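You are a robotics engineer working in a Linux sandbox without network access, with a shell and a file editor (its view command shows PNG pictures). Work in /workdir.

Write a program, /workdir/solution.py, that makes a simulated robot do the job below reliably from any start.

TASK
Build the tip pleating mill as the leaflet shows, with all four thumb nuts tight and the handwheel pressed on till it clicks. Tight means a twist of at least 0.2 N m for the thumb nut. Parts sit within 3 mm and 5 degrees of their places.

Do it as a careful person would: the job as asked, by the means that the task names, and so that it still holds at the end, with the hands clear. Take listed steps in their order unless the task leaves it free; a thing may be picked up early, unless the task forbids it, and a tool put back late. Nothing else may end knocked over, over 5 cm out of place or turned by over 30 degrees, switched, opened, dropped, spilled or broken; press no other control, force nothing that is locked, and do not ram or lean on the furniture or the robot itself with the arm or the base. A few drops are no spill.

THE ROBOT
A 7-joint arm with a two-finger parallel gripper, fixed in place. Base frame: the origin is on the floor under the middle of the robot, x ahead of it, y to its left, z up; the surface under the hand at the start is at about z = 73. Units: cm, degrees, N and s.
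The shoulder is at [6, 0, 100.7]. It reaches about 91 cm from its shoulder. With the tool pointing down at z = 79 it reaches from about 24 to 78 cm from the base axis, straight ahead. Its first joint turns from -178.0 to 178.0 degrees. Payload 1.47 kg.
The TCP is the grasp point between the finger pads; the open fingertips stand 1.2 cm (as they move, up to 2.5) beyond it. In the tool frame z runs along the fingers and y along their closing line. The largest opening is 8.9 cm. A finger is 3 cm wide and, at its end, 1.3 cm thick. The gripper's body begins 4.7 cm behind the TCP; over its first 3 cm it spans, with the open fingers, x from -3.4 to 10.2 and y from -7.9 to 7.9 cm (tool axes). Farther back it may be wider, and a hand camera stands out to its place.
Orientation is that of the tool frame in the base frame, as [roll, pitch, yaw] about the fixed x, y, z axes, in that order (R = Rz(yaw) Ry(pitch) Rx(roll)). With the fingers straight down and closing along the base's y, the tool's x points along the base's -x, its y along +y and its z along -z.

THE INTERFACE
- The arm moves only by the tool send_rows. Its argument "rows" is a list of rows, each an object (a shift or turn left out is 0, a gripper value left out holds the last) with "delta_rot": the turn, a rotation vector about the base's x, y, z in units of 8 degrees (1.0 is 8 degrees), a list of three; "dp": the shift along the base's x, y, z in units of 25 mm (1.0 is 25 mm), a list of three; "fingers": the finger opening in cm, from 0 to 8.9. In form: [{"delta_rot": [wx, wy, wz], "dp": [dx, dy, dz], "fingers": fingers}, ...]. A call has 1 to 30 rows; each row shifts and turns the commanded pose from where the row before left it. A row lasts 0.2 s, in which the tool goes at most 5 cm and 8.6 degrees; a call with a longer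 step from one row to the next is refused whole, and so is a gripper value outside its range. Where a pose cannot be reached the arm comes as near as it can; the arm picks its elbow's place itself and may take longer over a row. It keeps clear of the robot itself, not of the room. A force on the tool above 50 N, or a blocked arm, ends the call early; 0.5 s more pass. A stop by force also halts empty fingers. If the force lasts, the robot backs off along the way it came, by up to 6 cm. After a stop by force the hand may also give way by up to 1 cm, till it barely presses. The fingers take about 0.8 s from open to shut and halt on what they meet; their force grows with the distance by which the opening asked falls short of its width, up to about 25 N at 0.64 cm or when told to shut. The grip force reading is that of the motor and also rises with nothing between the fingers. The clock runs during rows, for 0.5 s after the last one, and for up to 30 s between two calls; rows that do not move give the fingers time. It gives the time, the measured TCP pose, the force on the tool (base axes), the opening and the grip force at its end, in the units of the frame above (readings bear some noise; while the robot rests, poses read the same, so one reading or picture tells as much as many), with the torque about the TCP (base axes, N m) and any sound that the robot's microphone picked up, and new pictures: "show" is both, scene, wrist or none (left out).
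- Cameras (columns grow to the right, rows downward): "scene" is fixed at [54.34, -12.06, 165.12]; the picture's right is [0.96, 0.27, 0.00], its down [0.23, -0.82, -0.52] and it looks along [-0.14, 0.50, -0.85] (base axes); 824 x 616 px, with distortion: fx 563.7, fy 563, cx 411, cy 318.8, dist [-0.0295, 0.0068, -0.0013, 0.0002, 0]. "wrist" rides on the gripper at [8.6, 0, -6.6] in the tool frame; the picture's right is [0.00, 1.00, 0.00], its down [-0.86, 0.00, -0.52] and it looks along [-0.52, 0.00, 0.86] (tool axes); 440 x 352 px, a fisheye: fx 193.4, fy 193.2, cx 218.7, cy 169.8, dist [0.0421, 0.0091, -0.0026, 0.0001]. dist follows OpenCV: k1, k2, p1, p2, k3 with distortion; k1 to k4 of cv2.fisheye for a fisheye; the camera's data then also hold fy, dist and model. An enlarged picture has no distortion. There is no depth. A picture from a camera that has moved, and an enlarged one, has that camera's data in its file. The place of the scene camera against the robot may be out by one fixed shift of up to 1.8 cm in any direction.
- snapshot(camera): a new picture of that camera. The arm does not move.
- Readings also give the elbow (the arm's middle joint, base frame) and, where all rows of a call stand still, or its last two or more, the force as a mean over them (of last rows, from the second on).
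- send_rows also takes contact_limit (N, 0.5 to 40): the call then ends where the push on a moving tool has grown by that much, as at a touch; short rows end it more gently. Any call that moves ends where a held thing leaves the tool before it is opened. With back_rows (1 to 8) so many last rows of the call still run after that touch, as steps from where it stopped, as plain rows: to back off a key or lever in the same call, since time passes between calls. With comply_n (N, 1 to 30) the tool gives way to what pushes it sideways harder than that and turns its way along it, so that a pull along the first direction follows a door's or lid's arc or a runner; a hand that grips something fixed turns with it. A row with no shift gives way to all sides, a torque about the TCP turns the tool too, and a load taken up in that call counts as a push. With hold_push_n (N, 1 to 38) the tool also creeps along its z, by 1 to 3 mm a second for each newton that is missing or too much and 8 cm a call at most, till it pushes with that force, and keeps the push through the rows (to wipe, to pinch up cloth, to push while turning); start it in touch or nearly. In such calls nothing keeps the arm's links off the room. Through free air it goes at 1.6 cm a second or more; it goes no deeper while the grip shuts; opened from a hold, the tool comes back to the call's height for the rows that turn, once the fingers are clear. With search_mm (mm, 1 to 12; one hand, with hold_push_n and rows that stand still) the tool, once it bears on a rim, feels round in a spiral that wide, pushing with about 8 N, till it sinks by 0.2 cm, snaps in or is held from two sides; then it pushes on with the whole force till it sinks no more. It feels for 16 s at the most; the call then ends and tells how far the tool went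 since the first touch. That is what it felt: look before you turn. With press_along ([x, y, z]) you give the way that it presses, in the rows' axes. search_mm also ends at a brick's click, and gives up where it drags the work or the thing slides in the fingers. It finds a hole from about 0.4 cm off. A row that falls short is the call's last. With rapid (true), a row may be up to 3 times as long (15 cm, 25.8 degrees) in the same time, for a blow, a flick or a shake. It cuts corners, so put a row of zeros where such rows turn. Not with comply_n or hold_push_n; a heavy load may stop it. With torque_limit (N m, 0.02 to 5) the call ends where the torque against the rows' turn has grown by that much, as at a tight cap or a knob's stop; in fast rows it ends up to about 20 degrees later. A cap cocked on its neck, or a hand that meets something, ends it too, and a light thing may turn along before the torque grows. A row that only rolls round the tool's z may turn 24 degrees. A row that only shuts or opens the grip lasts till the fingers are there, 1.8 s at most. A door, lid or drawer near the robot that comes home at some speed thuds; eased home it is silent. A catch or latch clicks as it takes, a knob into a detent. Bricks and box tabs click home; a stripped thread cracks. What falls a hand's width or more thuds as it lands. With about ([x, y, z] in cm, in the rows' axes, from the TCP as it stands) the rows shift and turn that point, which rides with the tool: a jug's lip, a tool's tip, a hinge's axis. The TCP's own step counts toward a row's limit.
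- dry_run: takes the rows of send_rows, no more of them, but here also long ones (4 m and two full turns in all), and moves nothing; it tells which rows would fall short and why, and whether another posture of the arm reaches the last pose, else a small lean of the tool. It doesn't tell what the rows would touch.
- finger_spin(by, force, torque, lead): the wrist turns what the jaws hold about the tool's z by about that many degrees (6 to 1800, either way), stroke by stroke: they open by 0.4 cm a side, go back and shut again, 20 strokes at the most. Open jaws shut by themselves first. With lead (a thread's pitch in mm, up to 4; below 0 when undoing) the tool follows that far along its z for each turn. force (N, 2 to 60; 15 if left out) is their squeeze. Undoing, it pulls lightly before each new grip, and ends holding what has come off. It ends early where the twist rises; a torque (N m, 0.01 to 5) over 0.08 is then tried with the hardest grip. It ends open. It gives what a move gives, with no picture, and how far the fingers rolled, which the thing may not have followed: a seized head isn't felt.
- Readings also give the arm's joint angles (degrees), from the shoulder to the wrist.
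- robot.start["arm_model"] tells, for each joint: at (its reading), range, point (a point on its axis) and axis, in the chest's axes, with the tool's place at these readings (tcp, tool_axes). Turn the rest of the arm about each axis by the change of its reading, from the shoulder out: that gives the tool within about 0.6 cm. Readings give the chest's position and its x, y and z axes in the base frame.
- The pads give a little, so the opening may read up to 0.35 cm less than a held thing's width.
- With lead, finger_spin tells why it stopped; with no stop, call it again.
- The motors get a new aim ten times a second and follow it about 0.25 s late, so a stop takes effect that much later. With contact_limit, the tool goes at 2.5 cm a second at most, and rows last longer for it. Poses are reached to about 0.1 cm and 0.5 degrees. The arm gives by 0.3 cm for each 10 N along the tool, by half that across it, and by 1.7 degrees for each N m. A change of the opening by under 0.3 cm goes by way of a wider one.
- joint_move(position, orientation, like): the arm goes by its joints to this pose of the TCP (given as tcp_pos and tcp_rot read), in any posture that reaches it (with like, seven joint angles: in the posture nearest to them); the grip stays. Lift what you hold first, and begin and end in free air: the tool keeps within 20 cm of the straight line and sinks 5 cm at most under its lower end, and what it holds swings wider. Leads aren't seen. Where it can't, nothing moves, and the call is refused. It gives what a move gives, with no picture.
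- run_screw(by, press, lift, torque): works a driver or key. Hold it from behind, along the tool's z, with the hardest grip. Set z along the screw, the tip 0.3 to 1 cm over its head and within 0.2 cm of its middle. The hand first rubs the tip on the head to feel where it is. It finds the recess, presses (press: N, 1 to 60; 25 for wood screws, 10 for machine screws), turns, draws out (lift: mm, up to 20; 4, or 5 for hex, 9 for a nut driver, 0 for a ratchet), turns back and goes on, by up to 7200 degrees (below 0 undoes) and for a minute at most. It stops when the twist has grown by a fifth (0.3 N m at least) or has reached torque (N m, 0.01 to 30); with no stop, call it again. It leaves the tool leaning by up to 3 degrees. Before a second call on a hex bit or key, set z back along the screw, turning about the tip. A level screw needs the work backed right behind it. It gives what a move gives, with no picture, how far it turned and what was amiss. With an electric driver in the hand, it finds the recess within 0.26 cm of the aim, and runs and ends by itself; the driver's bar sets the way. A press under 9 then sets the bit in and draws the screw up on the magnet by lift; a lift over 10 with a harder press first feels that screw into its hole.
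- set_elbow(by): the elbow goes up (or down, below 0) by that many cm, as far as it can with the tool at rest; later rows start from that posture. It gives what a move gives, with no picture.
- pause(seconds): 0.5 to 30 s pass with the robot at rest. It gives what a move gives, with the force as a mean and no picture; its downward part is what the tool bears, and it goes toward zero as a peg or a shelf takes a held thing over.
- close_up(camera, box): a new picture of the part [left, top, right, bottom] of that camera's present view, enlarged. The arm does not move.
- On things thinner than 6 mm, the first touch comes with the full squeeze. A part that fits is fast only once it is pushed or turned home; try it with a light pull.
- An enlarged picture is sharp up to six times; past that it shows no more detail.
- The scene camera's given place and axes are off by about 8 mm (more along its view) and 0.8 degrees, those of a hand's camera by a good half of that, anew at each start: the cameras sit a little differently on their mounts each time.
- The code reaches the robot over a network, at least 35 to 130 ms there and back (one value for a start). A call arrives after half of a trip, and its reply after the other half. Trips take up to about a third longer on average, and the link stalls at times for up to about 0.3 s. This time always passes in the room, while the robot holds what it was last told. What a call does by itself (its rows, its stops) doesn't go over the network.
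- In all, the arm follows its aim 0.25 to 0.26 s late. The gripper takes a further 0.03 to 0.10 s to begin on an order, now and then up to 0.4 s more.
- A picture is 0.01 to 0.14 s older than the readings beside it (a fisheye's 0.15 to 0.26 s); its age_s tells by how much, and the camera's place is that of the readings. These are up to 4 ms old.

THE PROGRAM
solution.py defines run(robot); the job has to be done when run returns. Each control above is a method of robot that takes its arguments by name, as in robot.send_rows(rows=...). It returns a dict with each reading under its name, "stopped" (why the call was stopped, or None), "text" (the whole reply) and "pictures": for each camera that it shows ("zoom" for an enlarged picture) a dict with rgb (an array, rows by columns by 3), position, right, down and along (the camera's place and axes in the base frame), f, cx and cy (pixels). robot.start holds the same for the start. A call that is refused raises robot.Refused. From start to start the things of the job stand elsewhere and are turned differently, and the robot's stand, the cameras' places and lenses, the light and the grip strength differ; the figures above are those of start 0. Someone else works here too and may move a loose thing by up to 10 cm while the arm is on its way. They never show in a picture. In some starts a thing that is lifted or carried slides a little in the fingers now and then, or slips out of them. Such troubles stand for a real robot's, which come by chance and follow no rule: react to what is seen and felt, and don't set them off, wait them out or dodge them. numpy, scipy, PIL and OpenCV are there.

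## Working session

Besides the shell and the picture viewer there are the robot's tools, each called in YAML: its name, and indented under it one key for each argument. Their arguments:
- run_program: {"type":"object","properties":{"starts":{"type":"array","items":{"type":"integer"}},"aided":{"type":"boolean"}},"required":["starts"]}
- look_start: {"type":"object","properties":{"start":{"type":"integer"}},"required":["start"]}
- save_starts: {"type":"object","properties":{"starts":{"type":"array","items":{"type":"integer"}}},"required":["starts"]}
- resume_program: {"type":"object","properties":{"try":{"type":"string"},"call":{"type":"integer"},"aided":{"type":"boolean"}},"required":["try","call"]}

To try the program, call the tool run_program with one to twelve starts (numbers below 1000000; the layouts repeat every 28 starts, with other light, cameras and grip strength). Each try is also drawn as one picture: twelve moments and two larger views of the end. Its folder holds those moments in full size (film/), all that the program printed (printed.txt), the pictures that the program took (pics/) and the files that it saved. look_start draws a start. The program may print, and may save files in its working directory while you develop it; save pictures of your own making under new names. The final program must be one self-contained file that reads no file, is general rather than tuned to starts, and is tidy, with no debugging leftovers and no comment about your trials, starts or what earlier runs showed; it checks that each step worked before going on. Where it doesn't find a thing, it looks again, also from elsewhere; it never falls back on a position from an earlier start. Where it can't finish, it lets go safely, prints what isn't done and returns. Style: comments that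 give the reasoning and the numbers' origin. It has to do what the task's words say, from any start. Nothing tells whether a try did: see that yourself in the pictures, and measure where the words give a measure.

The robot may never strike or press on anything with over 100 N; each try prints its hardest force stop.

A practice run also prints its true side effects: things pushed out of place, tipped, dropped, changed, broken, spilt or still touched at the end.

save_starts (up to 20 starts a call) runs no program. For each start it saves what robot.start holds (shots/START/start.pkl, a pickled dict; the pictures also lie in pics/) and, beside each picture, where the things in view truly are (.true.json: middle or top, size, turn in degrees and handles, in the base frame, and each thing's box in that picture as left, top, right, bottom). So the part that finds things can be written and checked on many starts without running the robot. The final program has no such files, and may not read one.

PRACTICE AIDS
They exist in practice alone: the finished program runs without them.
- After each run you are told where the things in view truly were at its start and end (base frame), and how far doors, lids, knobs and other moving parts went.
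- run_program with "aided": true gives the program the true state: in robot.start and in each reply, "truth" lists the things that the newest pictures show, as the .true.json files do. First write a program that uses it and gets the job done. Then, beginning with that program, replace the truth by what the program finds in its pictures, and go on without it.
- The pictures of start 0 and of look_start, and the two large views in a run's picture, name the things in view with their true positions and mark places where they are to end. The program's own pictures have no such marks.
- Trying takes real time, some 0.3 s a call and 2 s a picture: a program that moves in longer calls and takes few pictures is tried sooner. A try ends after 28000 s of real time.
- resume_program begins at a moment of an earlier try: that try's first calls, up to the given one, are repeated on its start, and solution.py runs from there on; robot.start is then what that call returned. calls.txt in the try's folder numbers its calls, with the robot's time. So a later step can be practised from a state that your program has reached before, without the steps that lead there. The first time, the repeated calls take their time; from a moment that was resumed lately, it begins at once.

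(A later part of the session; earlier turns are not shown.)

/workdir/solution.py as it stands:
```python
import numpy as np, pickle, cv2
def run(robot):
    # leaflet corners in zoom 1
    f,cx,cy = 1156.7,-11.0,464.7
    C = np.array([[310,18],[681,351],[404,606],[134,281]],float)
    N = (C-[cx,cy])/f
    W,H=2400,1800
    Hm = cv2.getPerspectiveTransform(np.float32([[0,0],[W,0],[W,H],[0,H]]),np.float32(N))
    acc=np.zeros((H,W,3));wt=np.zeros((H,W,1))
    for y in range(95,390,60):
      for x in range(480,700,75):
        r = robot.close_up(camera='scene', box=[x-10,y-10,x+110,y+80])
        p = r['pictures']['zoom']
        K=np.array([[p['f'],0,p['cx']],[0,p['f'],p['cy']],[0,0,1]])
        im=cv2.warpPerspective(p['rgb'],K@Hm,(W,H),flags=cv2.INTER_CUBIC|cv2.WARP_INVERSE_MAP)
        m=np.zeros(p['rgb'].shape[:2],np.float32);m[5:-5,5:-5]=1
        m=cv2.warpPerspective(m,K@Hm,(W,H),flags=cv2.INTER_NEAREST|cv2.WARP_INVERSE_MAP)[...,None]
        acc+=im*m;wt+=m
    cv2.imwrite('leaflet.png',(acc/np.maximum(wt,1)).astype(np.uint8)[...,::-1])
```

View /workdir/pics/lf_a.png

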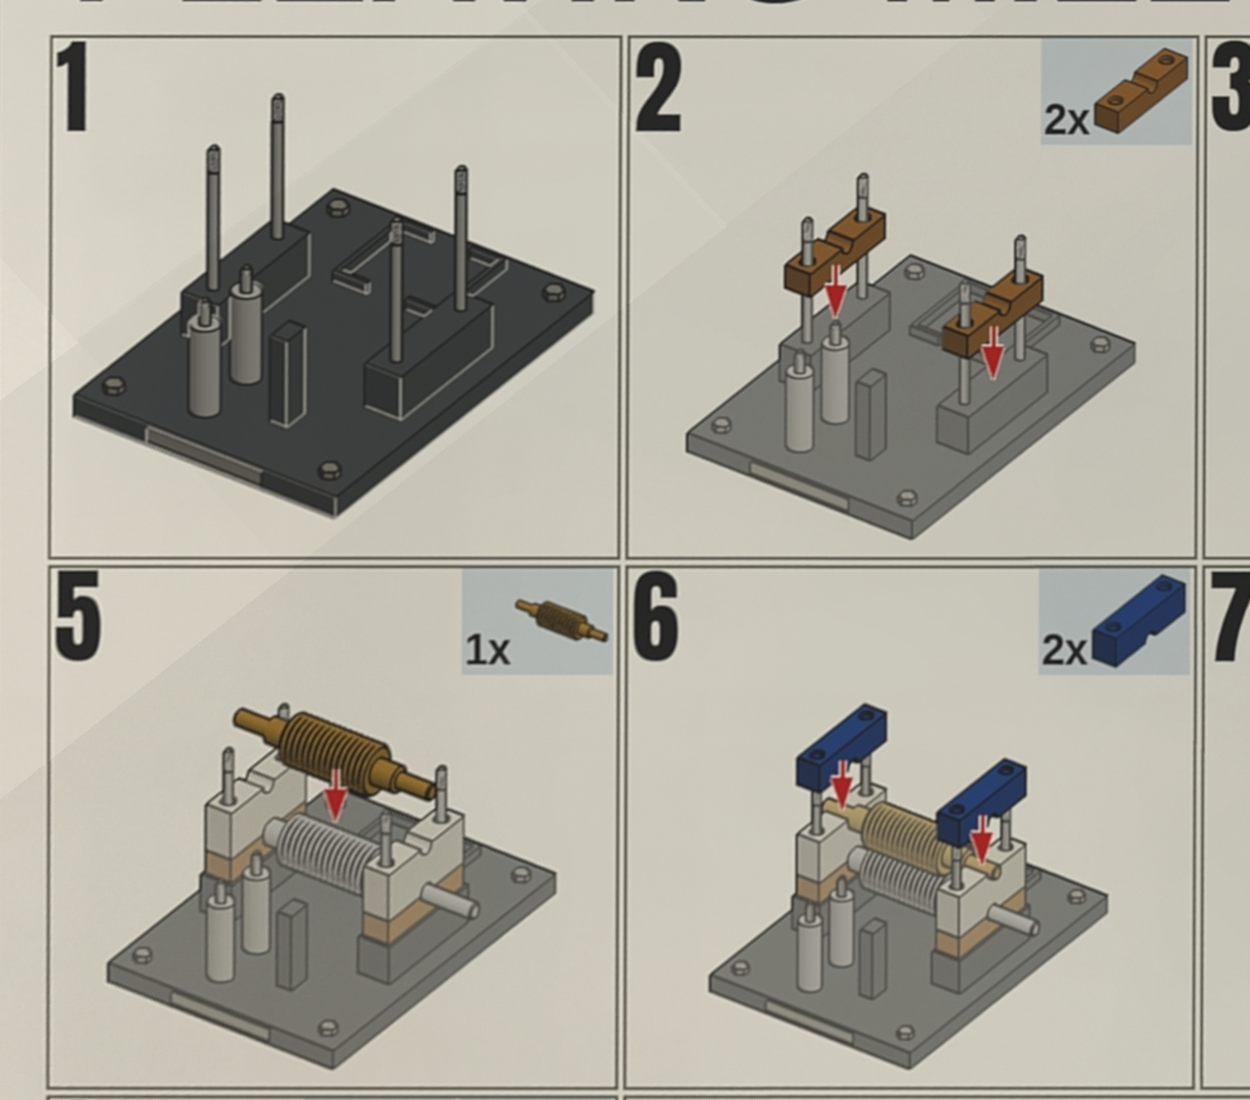

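View /workdir/pics/lf_b.png

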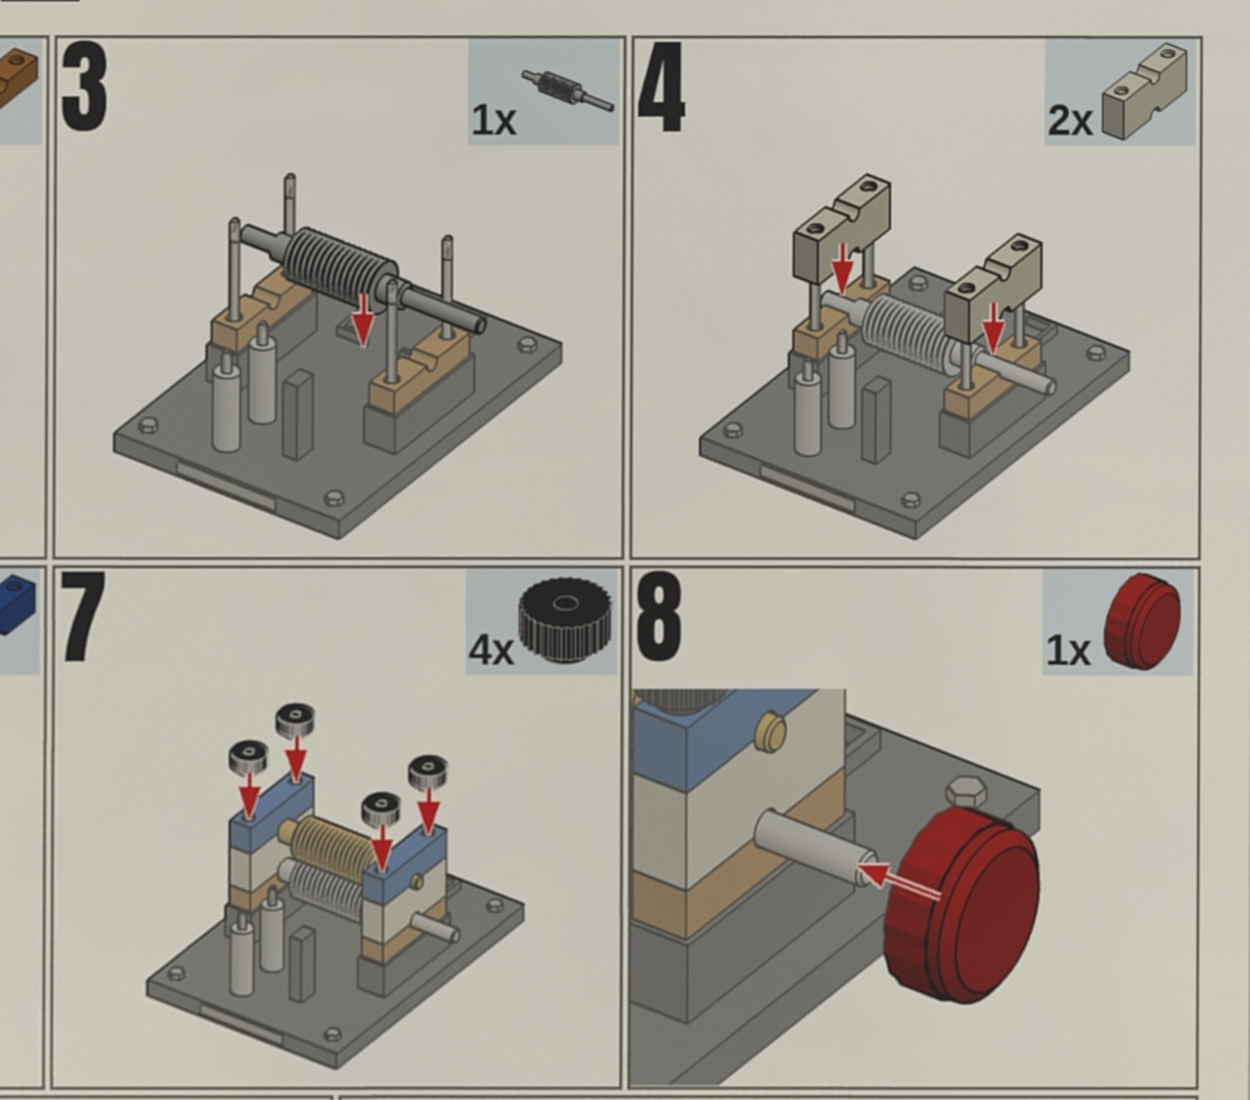

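View /workdir/pics/lf_c.png

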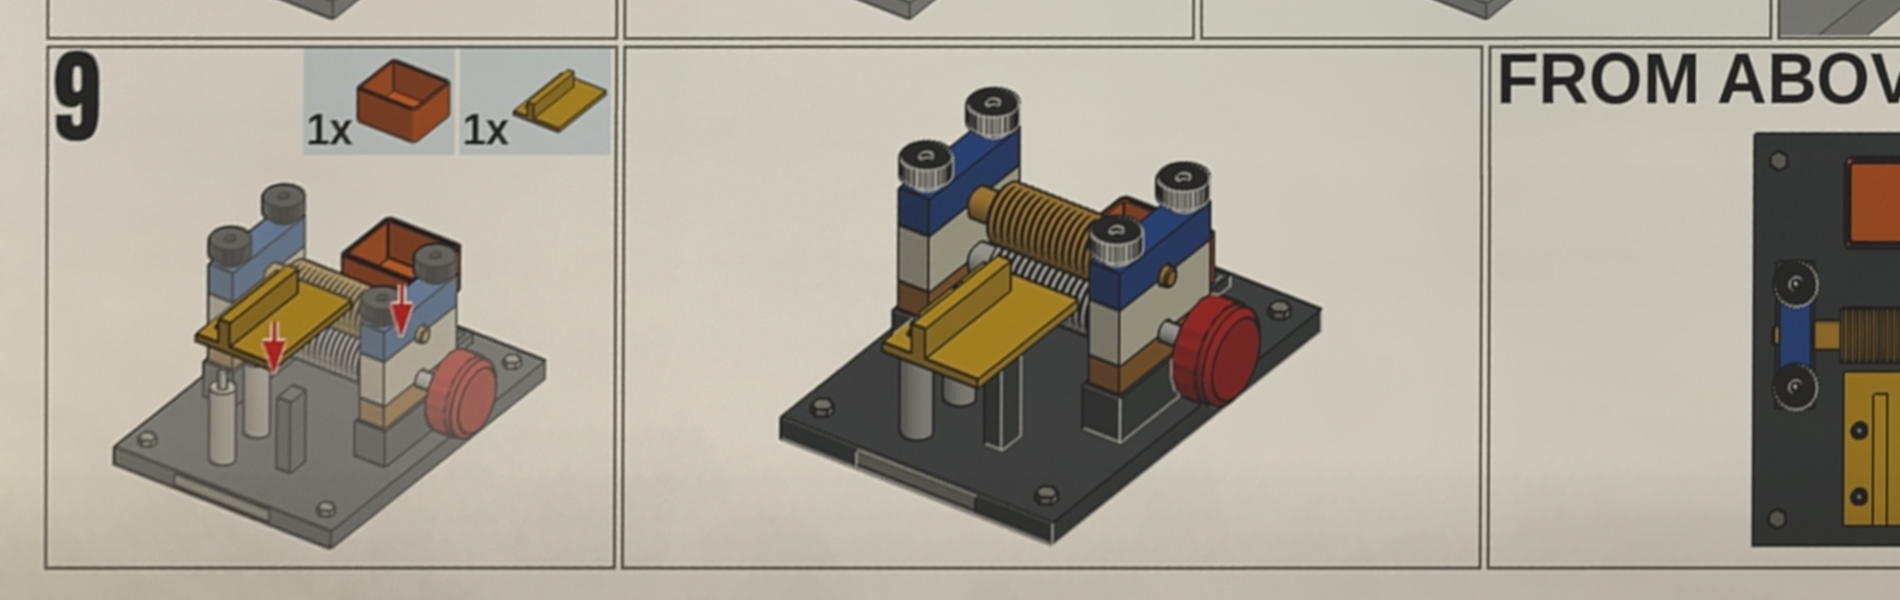

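View /workdir/pics/m0.png

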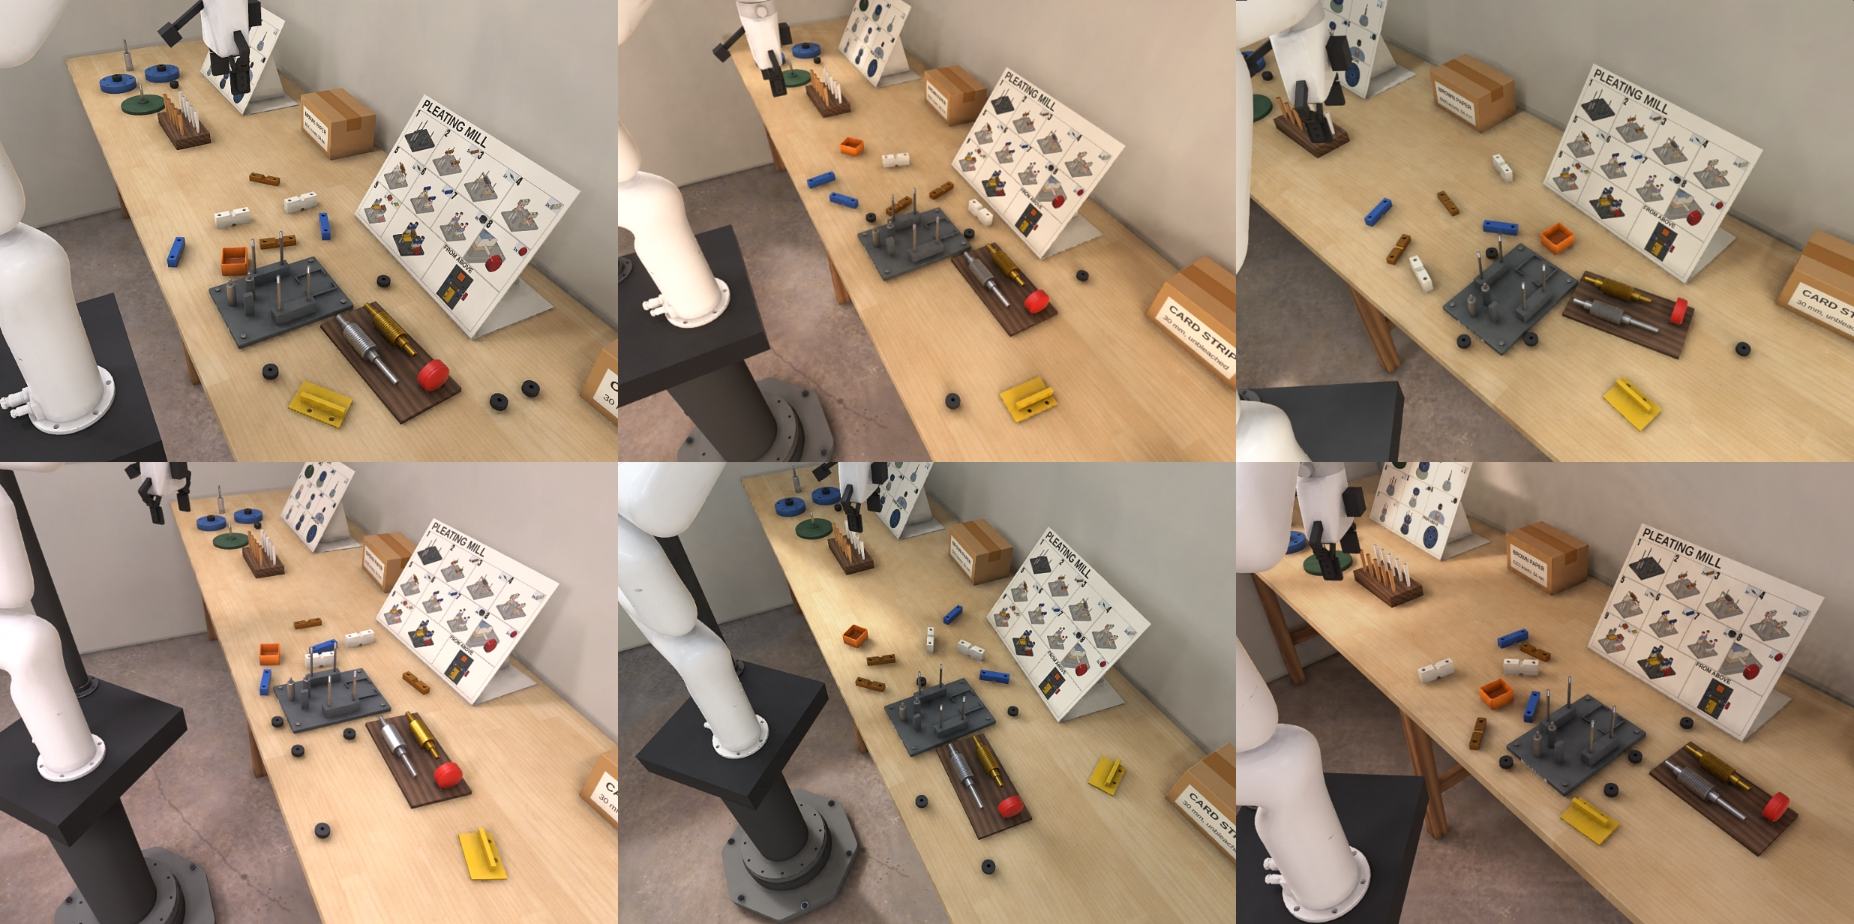

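```bash
cd /workdir; python3 - <<'E'
import cv2,glob,json,pickle,numpy as np
f=sorted(glob.glob('runs/*/leaflet.png'))[-1]
im=cv2.imread(f)
cv2.imwrite('pics/lf_d.png',cv2.resize(im[1300:1780,1700:2200],None,fx=2,fy=2,interpolation=cv2.INTER_CUBIC))
for i in range(20):
    s=pickle.load(open(f'shots/{i}/start.pkl','rb'))
    t=json.load(open(f'shots/{i}/pics/000_scene.true.json'))['things']
    sc=s['pictures']['scene']
    print(i,s['tcp_pos'],s['tcp_rot'],s['chest position'],np.round(sc['position']),round(sc['f']),len(t), 'z',t[0]['foot_top_z'][0], 'rmax %.0f rmin %.0f'%(max(np.hypot(x['centre'][0]-6,x['centre'][1]) for x in t),min(np.hypot(x['centre'][0]-6,x['centre'][1]) for x in t)),[ (x['centre'],x['yaw']) for x in t if x['name'] in('handwheel',)],[x['yaw'] for x in t if 'roller' in x['name']], set(x['tilt'] for x in t if 'roller' not in x['name'] and 'hand' not in x['name']))
print(s['pictures']['wrist'].keys())
E
```

```text
0 [2.93, 51.3, 111.54] [-180.0, 0.0, -180.0] [-0.01, 0.01, 100.67] [ 54. -12. 165.] 564 15 z 73.0 rmax 79 rmin 41 [([74.3, 29.4, 76.3], -138.0)] [42.0, 42.0] {0}
1 [43.43, 24.56, 110.01] [180.0, 0.0, 180.0] [0.01, -0.01, 100.7] [ 14. -64. 145.] 731 15 z 73.0 rmax 71 rmin 30 [([56.7, -22.2, 76.3], -176.0)] [4.0, 4.0] {0}
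2 [35.35, 31.78, 102.2] [-180.0, 0.0, 179.9] [-0.0, 0.02, 100.7] [ 20. -70. 148.] 589 15 z 73.0 rmax 82 rmin 42 [([67.0, -32.4, 76.3], -180.0)] [1.0, 0.0] {0}
3 [10.13, 45.61, 112.18] [180.0, 0.0, -180.0] [0.02, -0.0, 100.69] [ 37. -26. 159.] 714 15 z 73.0 rmax 83 rmin 36 [([67.9, 31.4, 76.3], -119.0)] [61.0, 61.0] {0}
4 [-3.33, 51.07, 105.0] [-180.0, 0.0, 180.0] [-0.0, -0.0, 100.68] [ 78. -39. 144.] 645 15 z 73.0 rmax 77 rmin 41 [([73.3, 25.4, 76.3], -138.0)] [42.0, 42.0] {0}
5 [22.35, 42.08, 109.84] [180.0, 0.0, 180.0] [0.01, -0.02, 100.7] [ 66. -42. 157.] 595 15 z 73.0 rmax 83 rmin 33 [([68.9, 1.7, 76.3], -140.0)] [40.0, 40.0] {0}
6 [2.26, 42.13, 105.61] [-180.0, 0.0, -180.0] [0.01, 0.0, 100.69] [ 39. -41. 150.] 729 15 z 73.0 rmax 72 rmin 36 [([76.5, 15.5, 76.3], -137.0)] [43.0, 43.0] {0}
7 [13.0, 35.13, 112.32] [180.0, 0.0, 180.0] [-0.01, 0.01, 100.69] [ 85. -35. 139.] 564 15 z 73.0 rmax 69 rmin 31 [([74.3, 10.8, 76.3], -139.0)] [41.0, 41.0] {0}
8 [43.97, 24.93, 107.43] [-180.0, 0.0, -180.0] [-0.0, -0.0, 100.7] [-30.  27. 152.] 747 16 z 73.0 rmax 79 rmin 40 [([73.2, 16.7, 76.3], -131.0)] [49.0, 49.0, -41.0] {0}
9 [5.71, 44.35, 102.02] [180.0, 0.0, 180.0] [-0.01, 0.01, 100.7] [ 42. -58. 138.] 747 15 z 73.0 rmax 80 rmin 37 [([70.2, 16.5, 76.3], -146.0)] [34.0, 34.0] {0}
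10 [47.36, 21.8, 102.8] [180.0, 0.0, -180.0] [-0.02, 0.01, 100.7] [-22.  59. 157.] 735 16 z 73.0 rmax 73 rmin 45 [([68.8, 20.6, 76.3], -127.0)] [53.0, 53.0, -37.0] {0}
11 [39.75, 23.72, 105.62] [180.0, 0.0, -180.0] [0.01, -0.02, 100.71] [ 87. -45. 138.] 615 15 z 73.0 rmax 72 rmin 35 [([78.1, 6.9, 76.3], -135.0)] [45.0, 45.0] {0}
12 [36.57, 2.79, 110.37] [180.0, 0.1, 180.0] [0.0, 0.0, 100.69] [-18.  51. 146.] 712 15 z 73.0 rmax 72 rmin 36 [([78.1, 6.9, 76.3], -135.0)] [45.0, 45.0] {0}
13 [13.75, 42.59, 102.08] [-180.0, 0.0, 180.0] [0.0, 0.01, 100.69] [ 51. -63. 173.] 814 15 z 73.0 rmax 82 rmin 47 [([72.8, 23.7, 76.3], -133.0)] [47.0, 47.0] {0}
14 [38.9, -6.25, 111.18] [180.0, 0.0, -180.0] [-0.0, 0.01, 100.7] [-18.  56. 137.] 694 15 z 73.0 rmax 77 rmin 36 [([78.1, 14.0, 76.3], -135.0)] [45.0, 45.0] {0}
15 [38.73, -0.85, 107.79] [180.0, 0.0, -180.0] [0.01, -0.01, 100.7] [ 76. -31. 148.] 698 15 z 73.0 rmax 86 rmin 47 [([84.8, 14.3, 76.3], -122.0)] [58.0, 58.0] {0}
16 [43.63, 15.04, 101.99] [180.0, 0.0, -180.0] [-0.0, 0.01, 100.69] [-14.  69. 160.] 641 16 z 73.0 rmax 84 rmin 48 [([77.8, 23.1, 76.3], -132.0)] [48.0, 48.0, -42.0] {0}
17 [20.42, 48.9, 104.04] [-180.0, 0.0, -180.0] [0.0, -0.0, 100.71] [ 42. -30. 166.] 648 16 z 73.0 rmax 80 rmin 36 [([84.4, 16.4, 76.3], -126.0)] [55.0, 55.0] {0}
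18 [37.38, 13.1, 104.13] [-180.0, 0.0, -180.0] [0.0, -0.01, 100.72] [-53.  46. 159.] 814 16 z 73.0 rmax 71 rmin 40 [([76.7, 5.1, 76.3], -141.0)] [39.0, 39.0, -51.0] {0}
19 [11.89, 51.7, 104.76] [180.0, 0.0, -180.0] [-0.01, -0.01, 100.71] [ 51. -13. 167.] 774 15 z 73.0 rmax 79 rmin 35 [([72.3, 19.7, 76.3], -134.0)] [46.0, 46.0] {0}
dict_keys(['position', 'right', 'down', 'along', 'f', 'cx', 'cy', 'fy', 'dist', 'model', 'age_s', 'rgb'])
```

View /workdir/pics/lf_d.png

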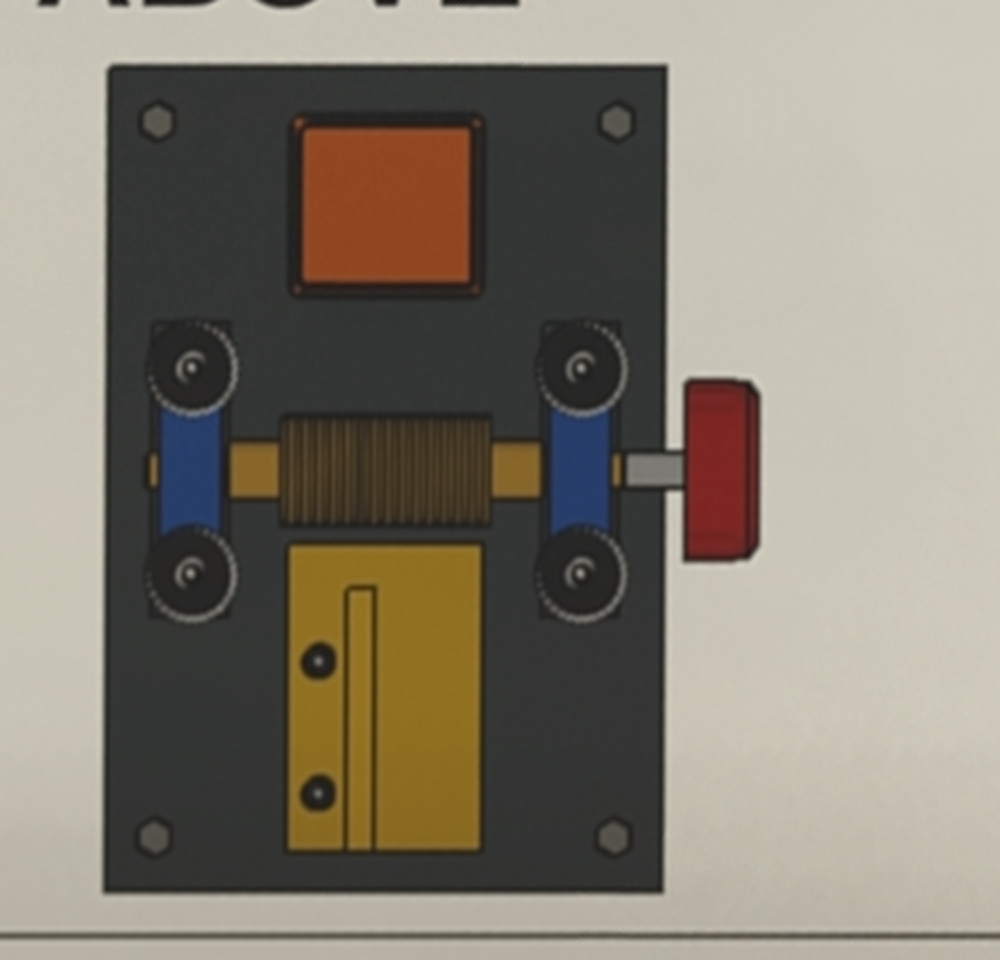

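View /workdir/pics/m6.png

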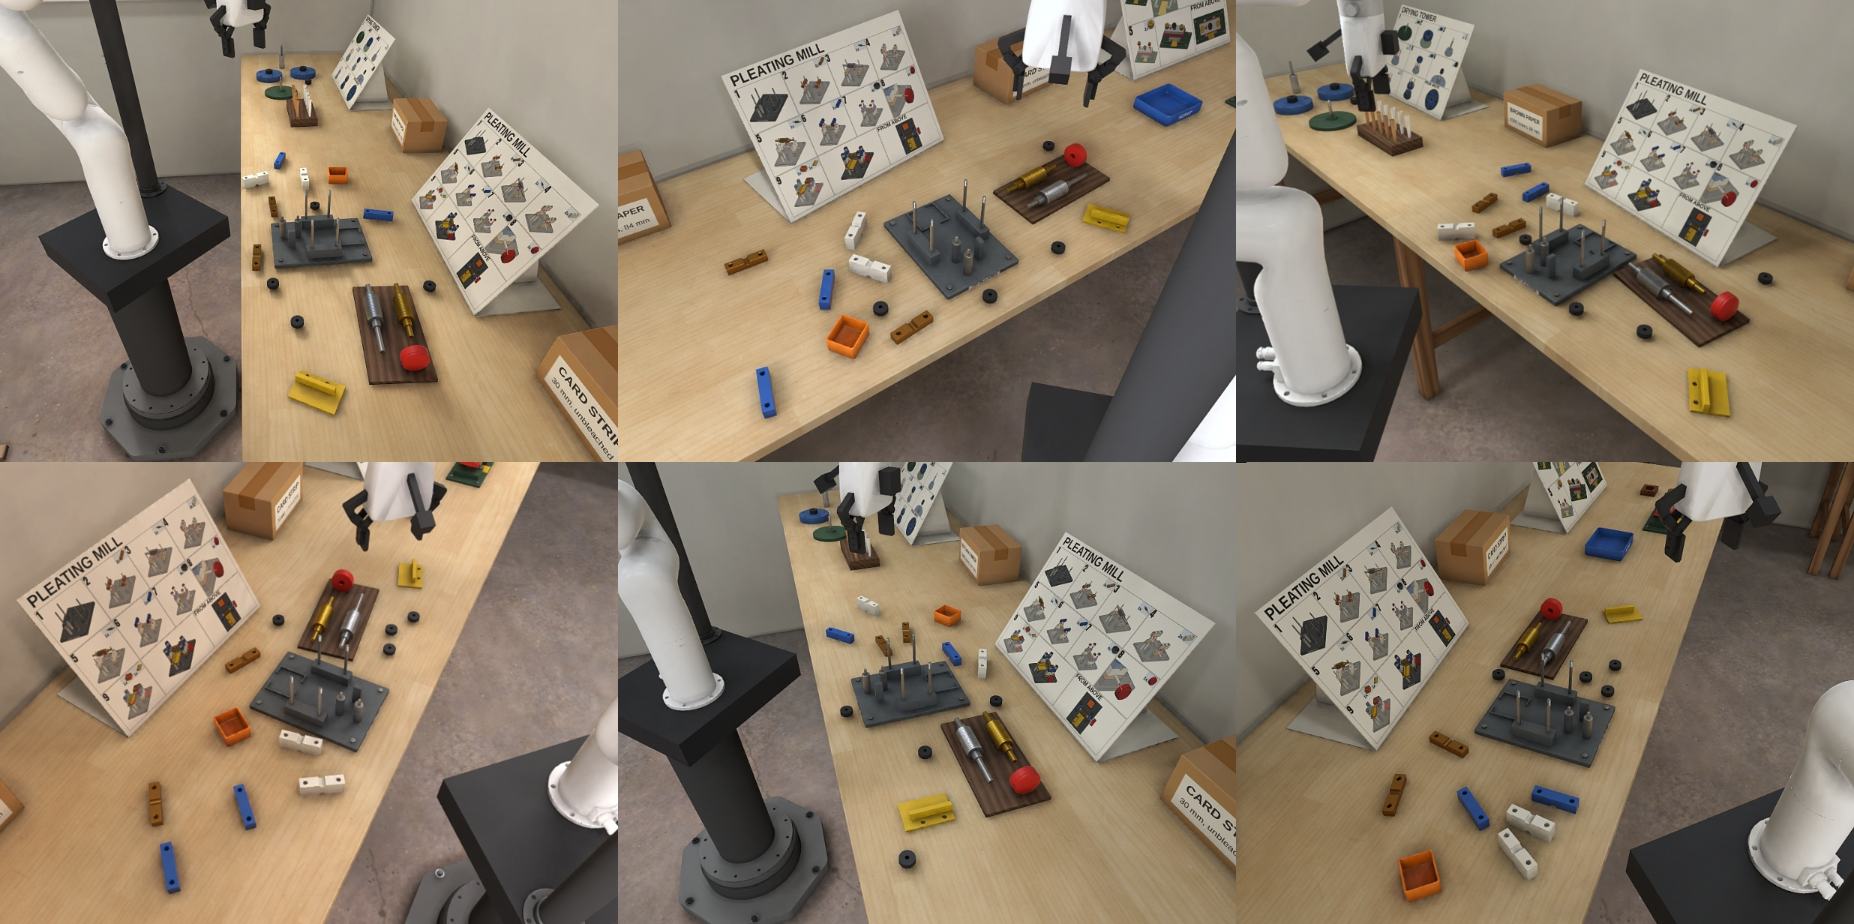

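```bash
cd /workdir; mkdir -p dev; cat > dev/ortho0.py <<'E'
import cv2,glob,json,pickle,numpy as np
out=[]
for i in range(20):
    s=pickle.load(open(f'shots/{i}/start.pkl','rb'))
    t=json.load(open(f'shots/{i}/pics/000_scene.true.json'))['things']
    p=s['pictures']['scene']
    yaw=np.radians([x['yaw'] for x in t if x['name']=='steel roller'][0])
    v=np.array([np.cos(yaw),np.sin(yaw)]);u=np.array([v[1],-v[0]])
    far=[(x['name'][:7],round(np.hypot(x['centre'][0]-6,x['centre'][1]))) for x in t if np.hypot(x['centre'][0]-6,x['centre'][1])>70]
    print(i,far)
    U,V=np.meshgrid(np.arange(-60,60,.2),np.arange(90,20,-.2))
    P=np.dstack([6+U*u[0]+V*v[0],U*u[1]+V*v[1],np.full(U.shape,73.)])
    R=np.array([p['right'],p['down'],p['along']]);Q=(P-p['position'])@R.T
    x,y=Q[...,0]/Q[...,2],Q[...,1]/Q[...,2];r2=x*x+y*y;k=p['dist'];d=1+k[0]*r2+k[1]*r2*r2
    im=cv2.remap(p['rgb'][...,::-1].copy(),(x*d*p['f']+p['cx']).astype('f4'),(y*d*p['fy']+p['cy']).astype('f4'),cv2.INTER_LINEAR)
    cv2.circle(im,(300,450),360,(0,0,255),1);cv2.putText(im,str(i),(5,25),0,.8,(0,255,0),2)
    out.append(im)
cv2.imwrite('pics/o0.png',np.vstack([np.hstack(out[j*3:j*3+3]) for j in range(4,6)]+[np.hstack(out[j*3:j*3+3]) for j in range(0,1)]))
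E
python3 dev/ortho0.py; python3 -c "
import scipy,cv2,numpy;print(scipy.__version__,cv2.__version__,numpy.__version__)"; pip list 2>/dev/null | head -40
```

```text
0 [('brown b', 72), ('brown b', 72), ('white b', 76), ('blue be', 79), ('brass r', 72), ('catch t', 70), ('handwhe', 74)]
1 [('brown b', 71), ('thumb n', 71)]
2 [('thumb n', 82)]
3 [('white b', 83), ('thumb n', 76)]
4 [('brown b', 75), ('white b', 73), ('feed gu', 77), ('handwhe', 72)]
5 [('feed gu', 83)]
6 [('handwhe', 72), ('thumb n', 70)]
7 []
8 [('brown b', 79), ('thumb n', 76)]
9 [('blue be', 75), ('thumb n', 80)]
10 [('brown b', 73)]
11 [('handwhe', 72)]
12 [('handwhe', 72)]
13 [('white b', 82), ('blue be', 75), ('blue be', 75), ('handwhe', 71), ('thumb n', 80)]
14 [('handwhe', 73), ('thumb n', 77), ('thumb n', 70)]
15 [('brown b', 72), ('brown b', 73), ('blue be', 70), ('brass r', 72), ('handwhe', 80), ('thumb n', 71), ('thumb n', 86)]
16 [('white b', 83), ('white b', 70), ('blue be', 73), ('brass r', 71), ('catch t', 72), ('handwhe', 75), ('thumb n', 84)]
17 [('brass r', 73), ('handwhe', 80), ('brown c', 80)]
18 [('handwhe', 71)]
19 [('feed gu', 79)]
1.16.1 4.12.0 2.3.5
```

View /workdir/pics/o0.png

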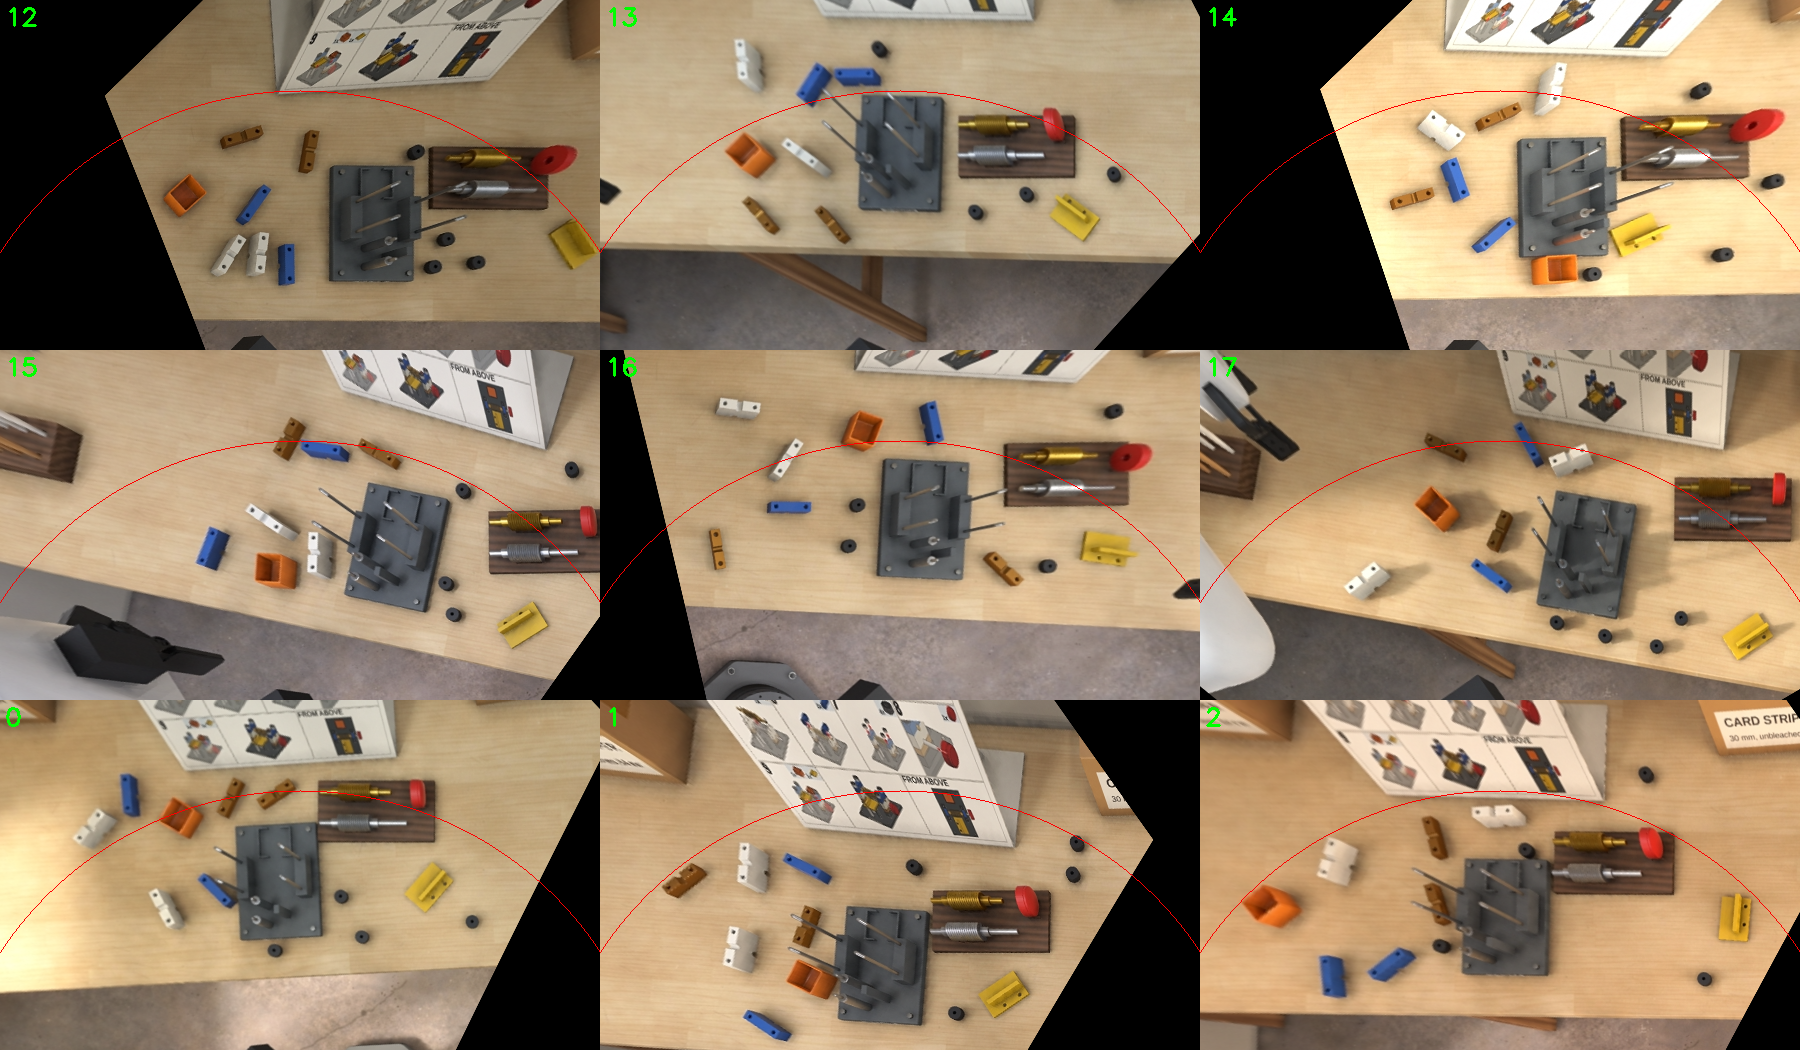

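```bash
cd /workdir; cat > dev/base0.py <<'E'
import numpy as np, cv2, pickle
from scipy.spatial.transform import Rotation as Rot
def pose(r): return np.array(r['tcp_pos']), Rot.from_euler('xyz', r['tcp_rot'], degrees=True).as_matrix()
def down(az):
    a=np.radians(az); x=np.array([np.cos(a),np.sin(a),0]); z=np.array([0,0,-1.])
    return np.column_stack([x,np.cross(z,x),z])
class Arm:
    def __init__(s,robot): s.robot=robot; s.r=robot.start; s.log=[]
    def go(s,p,R=None,fingers=None,step=4.0,rv=None,**kw):
        p0,R0=pose(s.r)
        if R is None: R=R0
        if rv is None: rv=np.degrees(Rot.from_matrix(R@R0.T).as_rotvec())
        d=np.array(p)-p0
        n=int(max(1,np.ceil(np.linalg.norm(d)/step),np.ceil(np.linalg.norm(rv)/8)))
        row={'dp':list(d/n/2.5),'delta_rot':list(np.array(rv)/n/8)}
        if fingers is not None: row['fingers']=fingers
        while n>0:
            s.r=s.robot.send_rows(rows=[row]*min(n,30),**kw); n-=30
        p1,R1=pose(s.r)
        print('go',np.round(p,2),'err',np.round(p1-p,2),np.round(np.degrees(Rot.from_matrix(R1@R.T).as_rotvec()),2),s.r['joint angles'],s.r['stopped'],s.r['opening'],s.r['contact_force'],s.r['time'])
        return s.r
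    def shot(s,cam='wrist',box=None):
        r=s.robot.snapshot(camera=cam) if box is None else s.robot.close_up(camera=cam,box=box)
        p=list(r['pictures'].values())[0]
        s.log.append((p,{k:v for k,v in s.r.items() if k!='pictures'},box))
        print('shot',r['text'][:200],p['rgb'].shape,p['f'],p['cx'],p['cy'],list(r.keys()))
        return p
    def save(s): pickle.dump(s.log,open('log.pkl','wb'))
E
cat > dev/exp1.py <<'E'
def run(robot):
    a=Arm(robot)
    c=np.array([45.,41.,76.])
    a.go([30,38,100],down(135))
    for az in [135,90,45,0,-45,-90]:
        R=down(az)
        a.go(c+[0,0,18]-R[:,0]*-3,R)
        a.shot(); a.shot(box=[120,90,320,250])
        a.shot('scene')
    a.go([40,30,90],down(45))
    a.go([40,30,90],down(45))
    for f in [8.9,6,4,2.6,1.8,0.8,0]:
        r=robot.send_rows(rows=[{'fingers':f}]); a.r=r; print(r['text'])
        a.shot()
        a.shot('scene',[270,190,450,325])
    a.save()
E
cat dev/base0.py dev/exp1.py > solution.py
```

```text
(no output)
```

run_program:
  starts: [0]
  aided: true

```text
start 0: the program ran to its end; ended at 28 s after 48 calls; force stops 0; side effects: none; picture: runs/005_start0/film.png
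truly, at the start (base frame, cm): brown bearing block middle [49.5, 57.5, 73.7], turned 106.0 degrees; brown bearing block middle [56.1, 51.3, 73.7], turned -105.0 degrees; white bearing block middle [25.1, 51.5, 74.5], turned 160.0 degrees; white bearing block middle [27.3, 72.7, 74.5], turned 93.0 degrees; blue bearing block middle [36.6, 72.5, 74.0], turned 137.0 degrees; blue bearing block middle [34.2, 47.0, 74.0], turned 177.0 degrees; steel roller middle [63.2, 33.9, 75.3], turned 42.0 degrees; brass roller middle [66.6, 39.1, 75.3], turned 42.0 degrees; feed guide middle [62.6, 16.7, 74.0], turned 91.0 degrees; catch tray middle [40.2, 61.5, 74.5], turned -168.0 degrees; handwheel middle [74.3, 29.4, 76.3], turned -138.0 degrees; thumb nut middle [63.2, 5.7, 73.7], turned -123.0 degrees; thumb nut middle [46.6, 19.7, 73.7], turned 138.0 degrees; thumb nut middle [33.2, 30.6, 73.7], turned -10.0 degrees; thumb nut middle [49.7, 28.1, 73.7], turned 35.0 degrees
truly, at the end (base frame, cm): brown bearing block middle [49.5, 57.5, 73.7], turned 106.0 degrees; brown bearing block middle [56.1, 51.3, 73.7], turned -105.0 degrees; white bearing block middle [25.1, 51.5, 74.5], turned 160.0 degrees; blue bearing block middle [36.6, 72.5, 74.0], turned 137.0 degrees; blue bearing block middle [34.2, 47.0, 74.0], turned 177.0 degrees; steel roller middle [63.2, 33.9, 75.3], turned 42.0 degrees; brass roller middle [66.6, 39.1, 75.3], turned 42.0 degrees; feed guide middle [62.6, 16.7, 74.0], turned 91.0 degrees; catch tray middle [40.2, 61.5, 74.5], turned -168.0 degrees; handwheel middle [74.3, 29.4, 76.3], turned -138.0 degrees; thumb nut middle [63.2, 5.7, 73.7], turned -123.0 degrees; thumb nut middle [46.6, 19.7, 73.7], turned 138.0 degrees; thumb nut middle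 [33.2, 30.6, 73.7], turned -10.0 degrees; thumb nut middle [49.7, 28.1, 73.7], turned 35.0 degrees; roller board middle [66.8, 34.6, 73.6], turned -48.0 degrees; leaflet middle [69.2, 60.3, 86.3], turned -44.0 degrees
chest position: [-0.01, 0.01, 100.67]
chest axes: [[1.0, 0.0, 0.0], [0.0, 1.0, 0.0], [0.0, 0.0, 1.0]]
shot taken (352, 440, 3) 193.4 218.7 169.8 ['stopped', 'text', 'taken', 'truth', 'pictures']
shot 4.53 times; it has an f, cx and cy of its own (613, 824, 3) 2551.1 643.6 584.7 ['stopped', 'text', '4.53 times; it has an f, cx and cy of its own', 'truth', 'pictures']
time: 25.4
tcp_pos: [39.98, 30.03, 90.0]
tcp_rot: [-179.9, 0.1, 44.7]
contact_force: [-0.6, 0.3, -0.2]
mean force: [-0.14, -0.02, 0.15]
ft_torque: [0.03, 0.0, 0.06]
opening: 1.81
finger_force: 0.1
joint angles: [86.1, 2.3, -45.0, 126.6, 2.3, 51.8, -5.0]
elbow: [9.67, 4.63, 130.07]
joints allow a turn about the tool's z of: [180.0, -170.0]
chest position: [-0.01, 0.01, 100.67]
chest axes: [[1.0, 0.0, 0.0], [0.0, 1.0, 0.0], [0.0, 0.0, 1.0]]
shot taken (352, 440, 3) 193.4 218.7 169.8 ['stopped', 'text', 'taken', 'truth', 'pictures']
shot 4.53 times; it has an f, cx and cy of its own (613, 824, 3) 2551.1 643.6 584.7 ['stopped', 'text', '4.53 times; it has an f, cx and cy of its own', 'truth', 'pictures']
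time: 26.6
tcp_pos: [39.98, 30.03, 90.0]
tcp_rot: [-179.9, 0.1, 44.7]
contact_force: [0.7, 0.1, 0.2]
mean force: [0.12, -0.03, -0.27]
ft_torque: [-0.02, 0.02, -0.02]
opening: 0.79
finger_force: 0.0
joint angles: [86.1, 2.3, -45.0, 126.6, 2.3, 51.8, -5.0]
elbow: [9.67, 4.63, 130.07]
joints allow a turn about the tool's z of: [180.0, -170.0]
chest position: [-0.01, 0.01, 100.67]
chest axes: [[1.0, 0.0, 0.0], [0.0, 1.0, 0.0], [0.0, 0.0, 1.0]]
shot taken (352, 440, 3) 193.4 218.7 169.8 ['stopped', 'text', 'taken', 'truth', 'pictures']
shot 4.53 times; it has an f, cx and cy of its own (613, 824, 3) 2551.1 643.6 584.7 ['stopped', 'text', '4.53 times; it has an f, cx and cy of its own', 'truth', 'pictures']
time: 27.8
tcp_pos: [39.98, 30.03, 90.0]
tcp_rot: [-179.9, 0.1, 44.7]
contact_force: [-0.8, 0.0, -0.3]
mean force: [-0.06, 0.01, -0.11]
ft_torque: [0.02, 0.02, 0.0]
opening: 0.0
finger_force: 20.7
joint angles: [86.1, 2.3, -45.0, 126.6, 2.3, 51.8, -5.0]
elbow: [9.67, 4.63, 130.07]
joints allow a turn about the tool's z of: [180.0, -170.0]
chest position: [-0.01, 0.01, 100.67]
chest axes: [[1.0, 0.0, 0.0], [0.0, 1.0, 0.0], [0.0, 0.0, 1.0]]
shot taken (352, 440, 3) 193.4 218.7 169.8 ['stopped', 'text', 'taken', 'truth', 'pictures']
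shot 4.53 times; it has an f, cx and cy of its own (613, 824, 3) 2551.1 643.6 584.7 ['stopped', 'text', '4.53 times; it has an f, cx and cy of its own', 'truth', 'pictures']
```

```bash
cd /workdir; d=$(ls -d runs/* | tail -1); grep -E '^go|^opening|^finger_f|^time' $d/printed.txt; grep ^shot $d/printed.txt | head -3; ls $d/pics | grep png | tr '\n' ' '; cat $d/calls.txt | head -5
```

```text
go [ 30  38 100] err [-0.02 -0.06 -0.08] [-0.14  0.14 -0.  ] [70.5, -5.1, -12.3, 117.1, -1.1, 68.0, -76.3] None 8.88 [0.5, 0.0, 0.1] 2.5
go [42.88 43.12 94.  ] err [0.03 0.01 0.05] [ 0.14 -0.   -0.  ] [64.9, 20.7, -18.3, 95.7, 7.1, 64.6, -90.3] None 8.88 [0.5, -0.3, -0.5] 4.1
go [45. 44. 94.] err [-0.03 -0.01  0.07] [ 0.1 -0.  -0.2] [69.2, 25.9, -25.8, 89.6, 12.0, 67.1, -48.8] None 8.88 [-0.1, 0.8, -0.2] 6.2
go [47.12 43.12 94.  ] err [ 0.02 -0.02 -0.01] [ 0.07 -0.07  0.1 ] [70.8, 28.8, -31.4, 87.0, 15.7, 68.5, -8.4] None 8.88 [-0.5, -0.4, 0.2] 8.3
go [48. 41. 94.] err [ 0.04  0.12 -0.05] [ 0.   0.2 -0.3] [75.9, 29.7, -40.5, 88.8, 20.2, 69.1, 32.1] None 8.88 [0.1, -0.7, -0.3] 10.4
go [47.12 38.88 94.  ] err [-0.05 -0.01  0.08] [0.28 0.14 0.2 ] [84.5, 27.6, -50.4, 95.5, 23.1, 67.7, 73.2] None 8.88 [-0.2, -0.4, -0.2] 12.5
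go [45. 38. 94.] err [ 0.04 -0.05  0.02] [-0.3  0.3 -0. ] [94.8, 27.8, -60.7, 100.2, 25.9, 67.9, 116.7] None 8.88 [0.8, -0.4, 0.6] 14.6
go [40 30 90] err [-0.11 -0.02 -0.09] [-0.    0.14  0.4 ] [86.1, 2.2, -45.0, 126.9, 2.1, 51.6, -5.5] None 8.88 [-0.4, 0.0, -0.5] 18.9
go [40 30 90] err [-0.01  0.03  0.01] [ 0.    0.14 -0.3 ] [86.1, 2.3, -45.0, 126.6, 2.3, 51.8, -5.0] None 8.88 [-1.2, 0.5, 1.1] 19.7
time: 20.5
opening: 8.88
finger_force: 0.1
time: 21.9
opening: 6.02
finger_force: 0.2
time: 23.1
opening: 3.98
finger_force: 0.0
time: 24.3
opening: 2.63
finger_force: 0.1
time: 25.4
opening: 1.81
finger_force: 0.1
time: 26.6
opening: 0.79
finger_force: 0.0
time: 27.8
opening: 0.0
finger_force: 20.7
shot taken (352, 440, 3) 193.4 218.7 169.8 ['stopped', 'text', 'taken', 'truth', 'pictures']
shot 1.92 times; it has an f, cx and cy of its own (440, 440, 3) 370.7 216.5 219.4 ['stopped', 'text', '1.92 times; it has an f, cx and cy of its own', 'truth', 'pictures']
shot taken (616, 824, 3) 563.7 411.0 318.8 ['stopped', 'text', 'taken', 'truth', 'pictures']
000_scene.png 000_wrist.png 003_wrist.png 004_zoom.png 005_scene.png 007_wrist.png 008_zoom.png 009_scene.png 011_wrist.png 012_zoom.png 013_scene.png 015_wrist.png 016_zoom.png 017_scene.png 019_wrist.png 020_zoom.png 021_scene.png 023_wrist.png 024_zoom.png 025_scene.png 030_wrist.png 031_zoom.png 033_wrist.png 034_zoom.png 036_wrist.png 037_zoom.png 039_wrist.png 040_zoom.png 042_wrist.png 043_zoom.png 046_wrist.png 047_zoom.png 049_wrist.png 050_zoom.png 1 2.5 s send_rows
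2 4.1 s send_rows
3 4.2 s snapshot
4 4.2 s close_up
5 4.3 s snapshot
```

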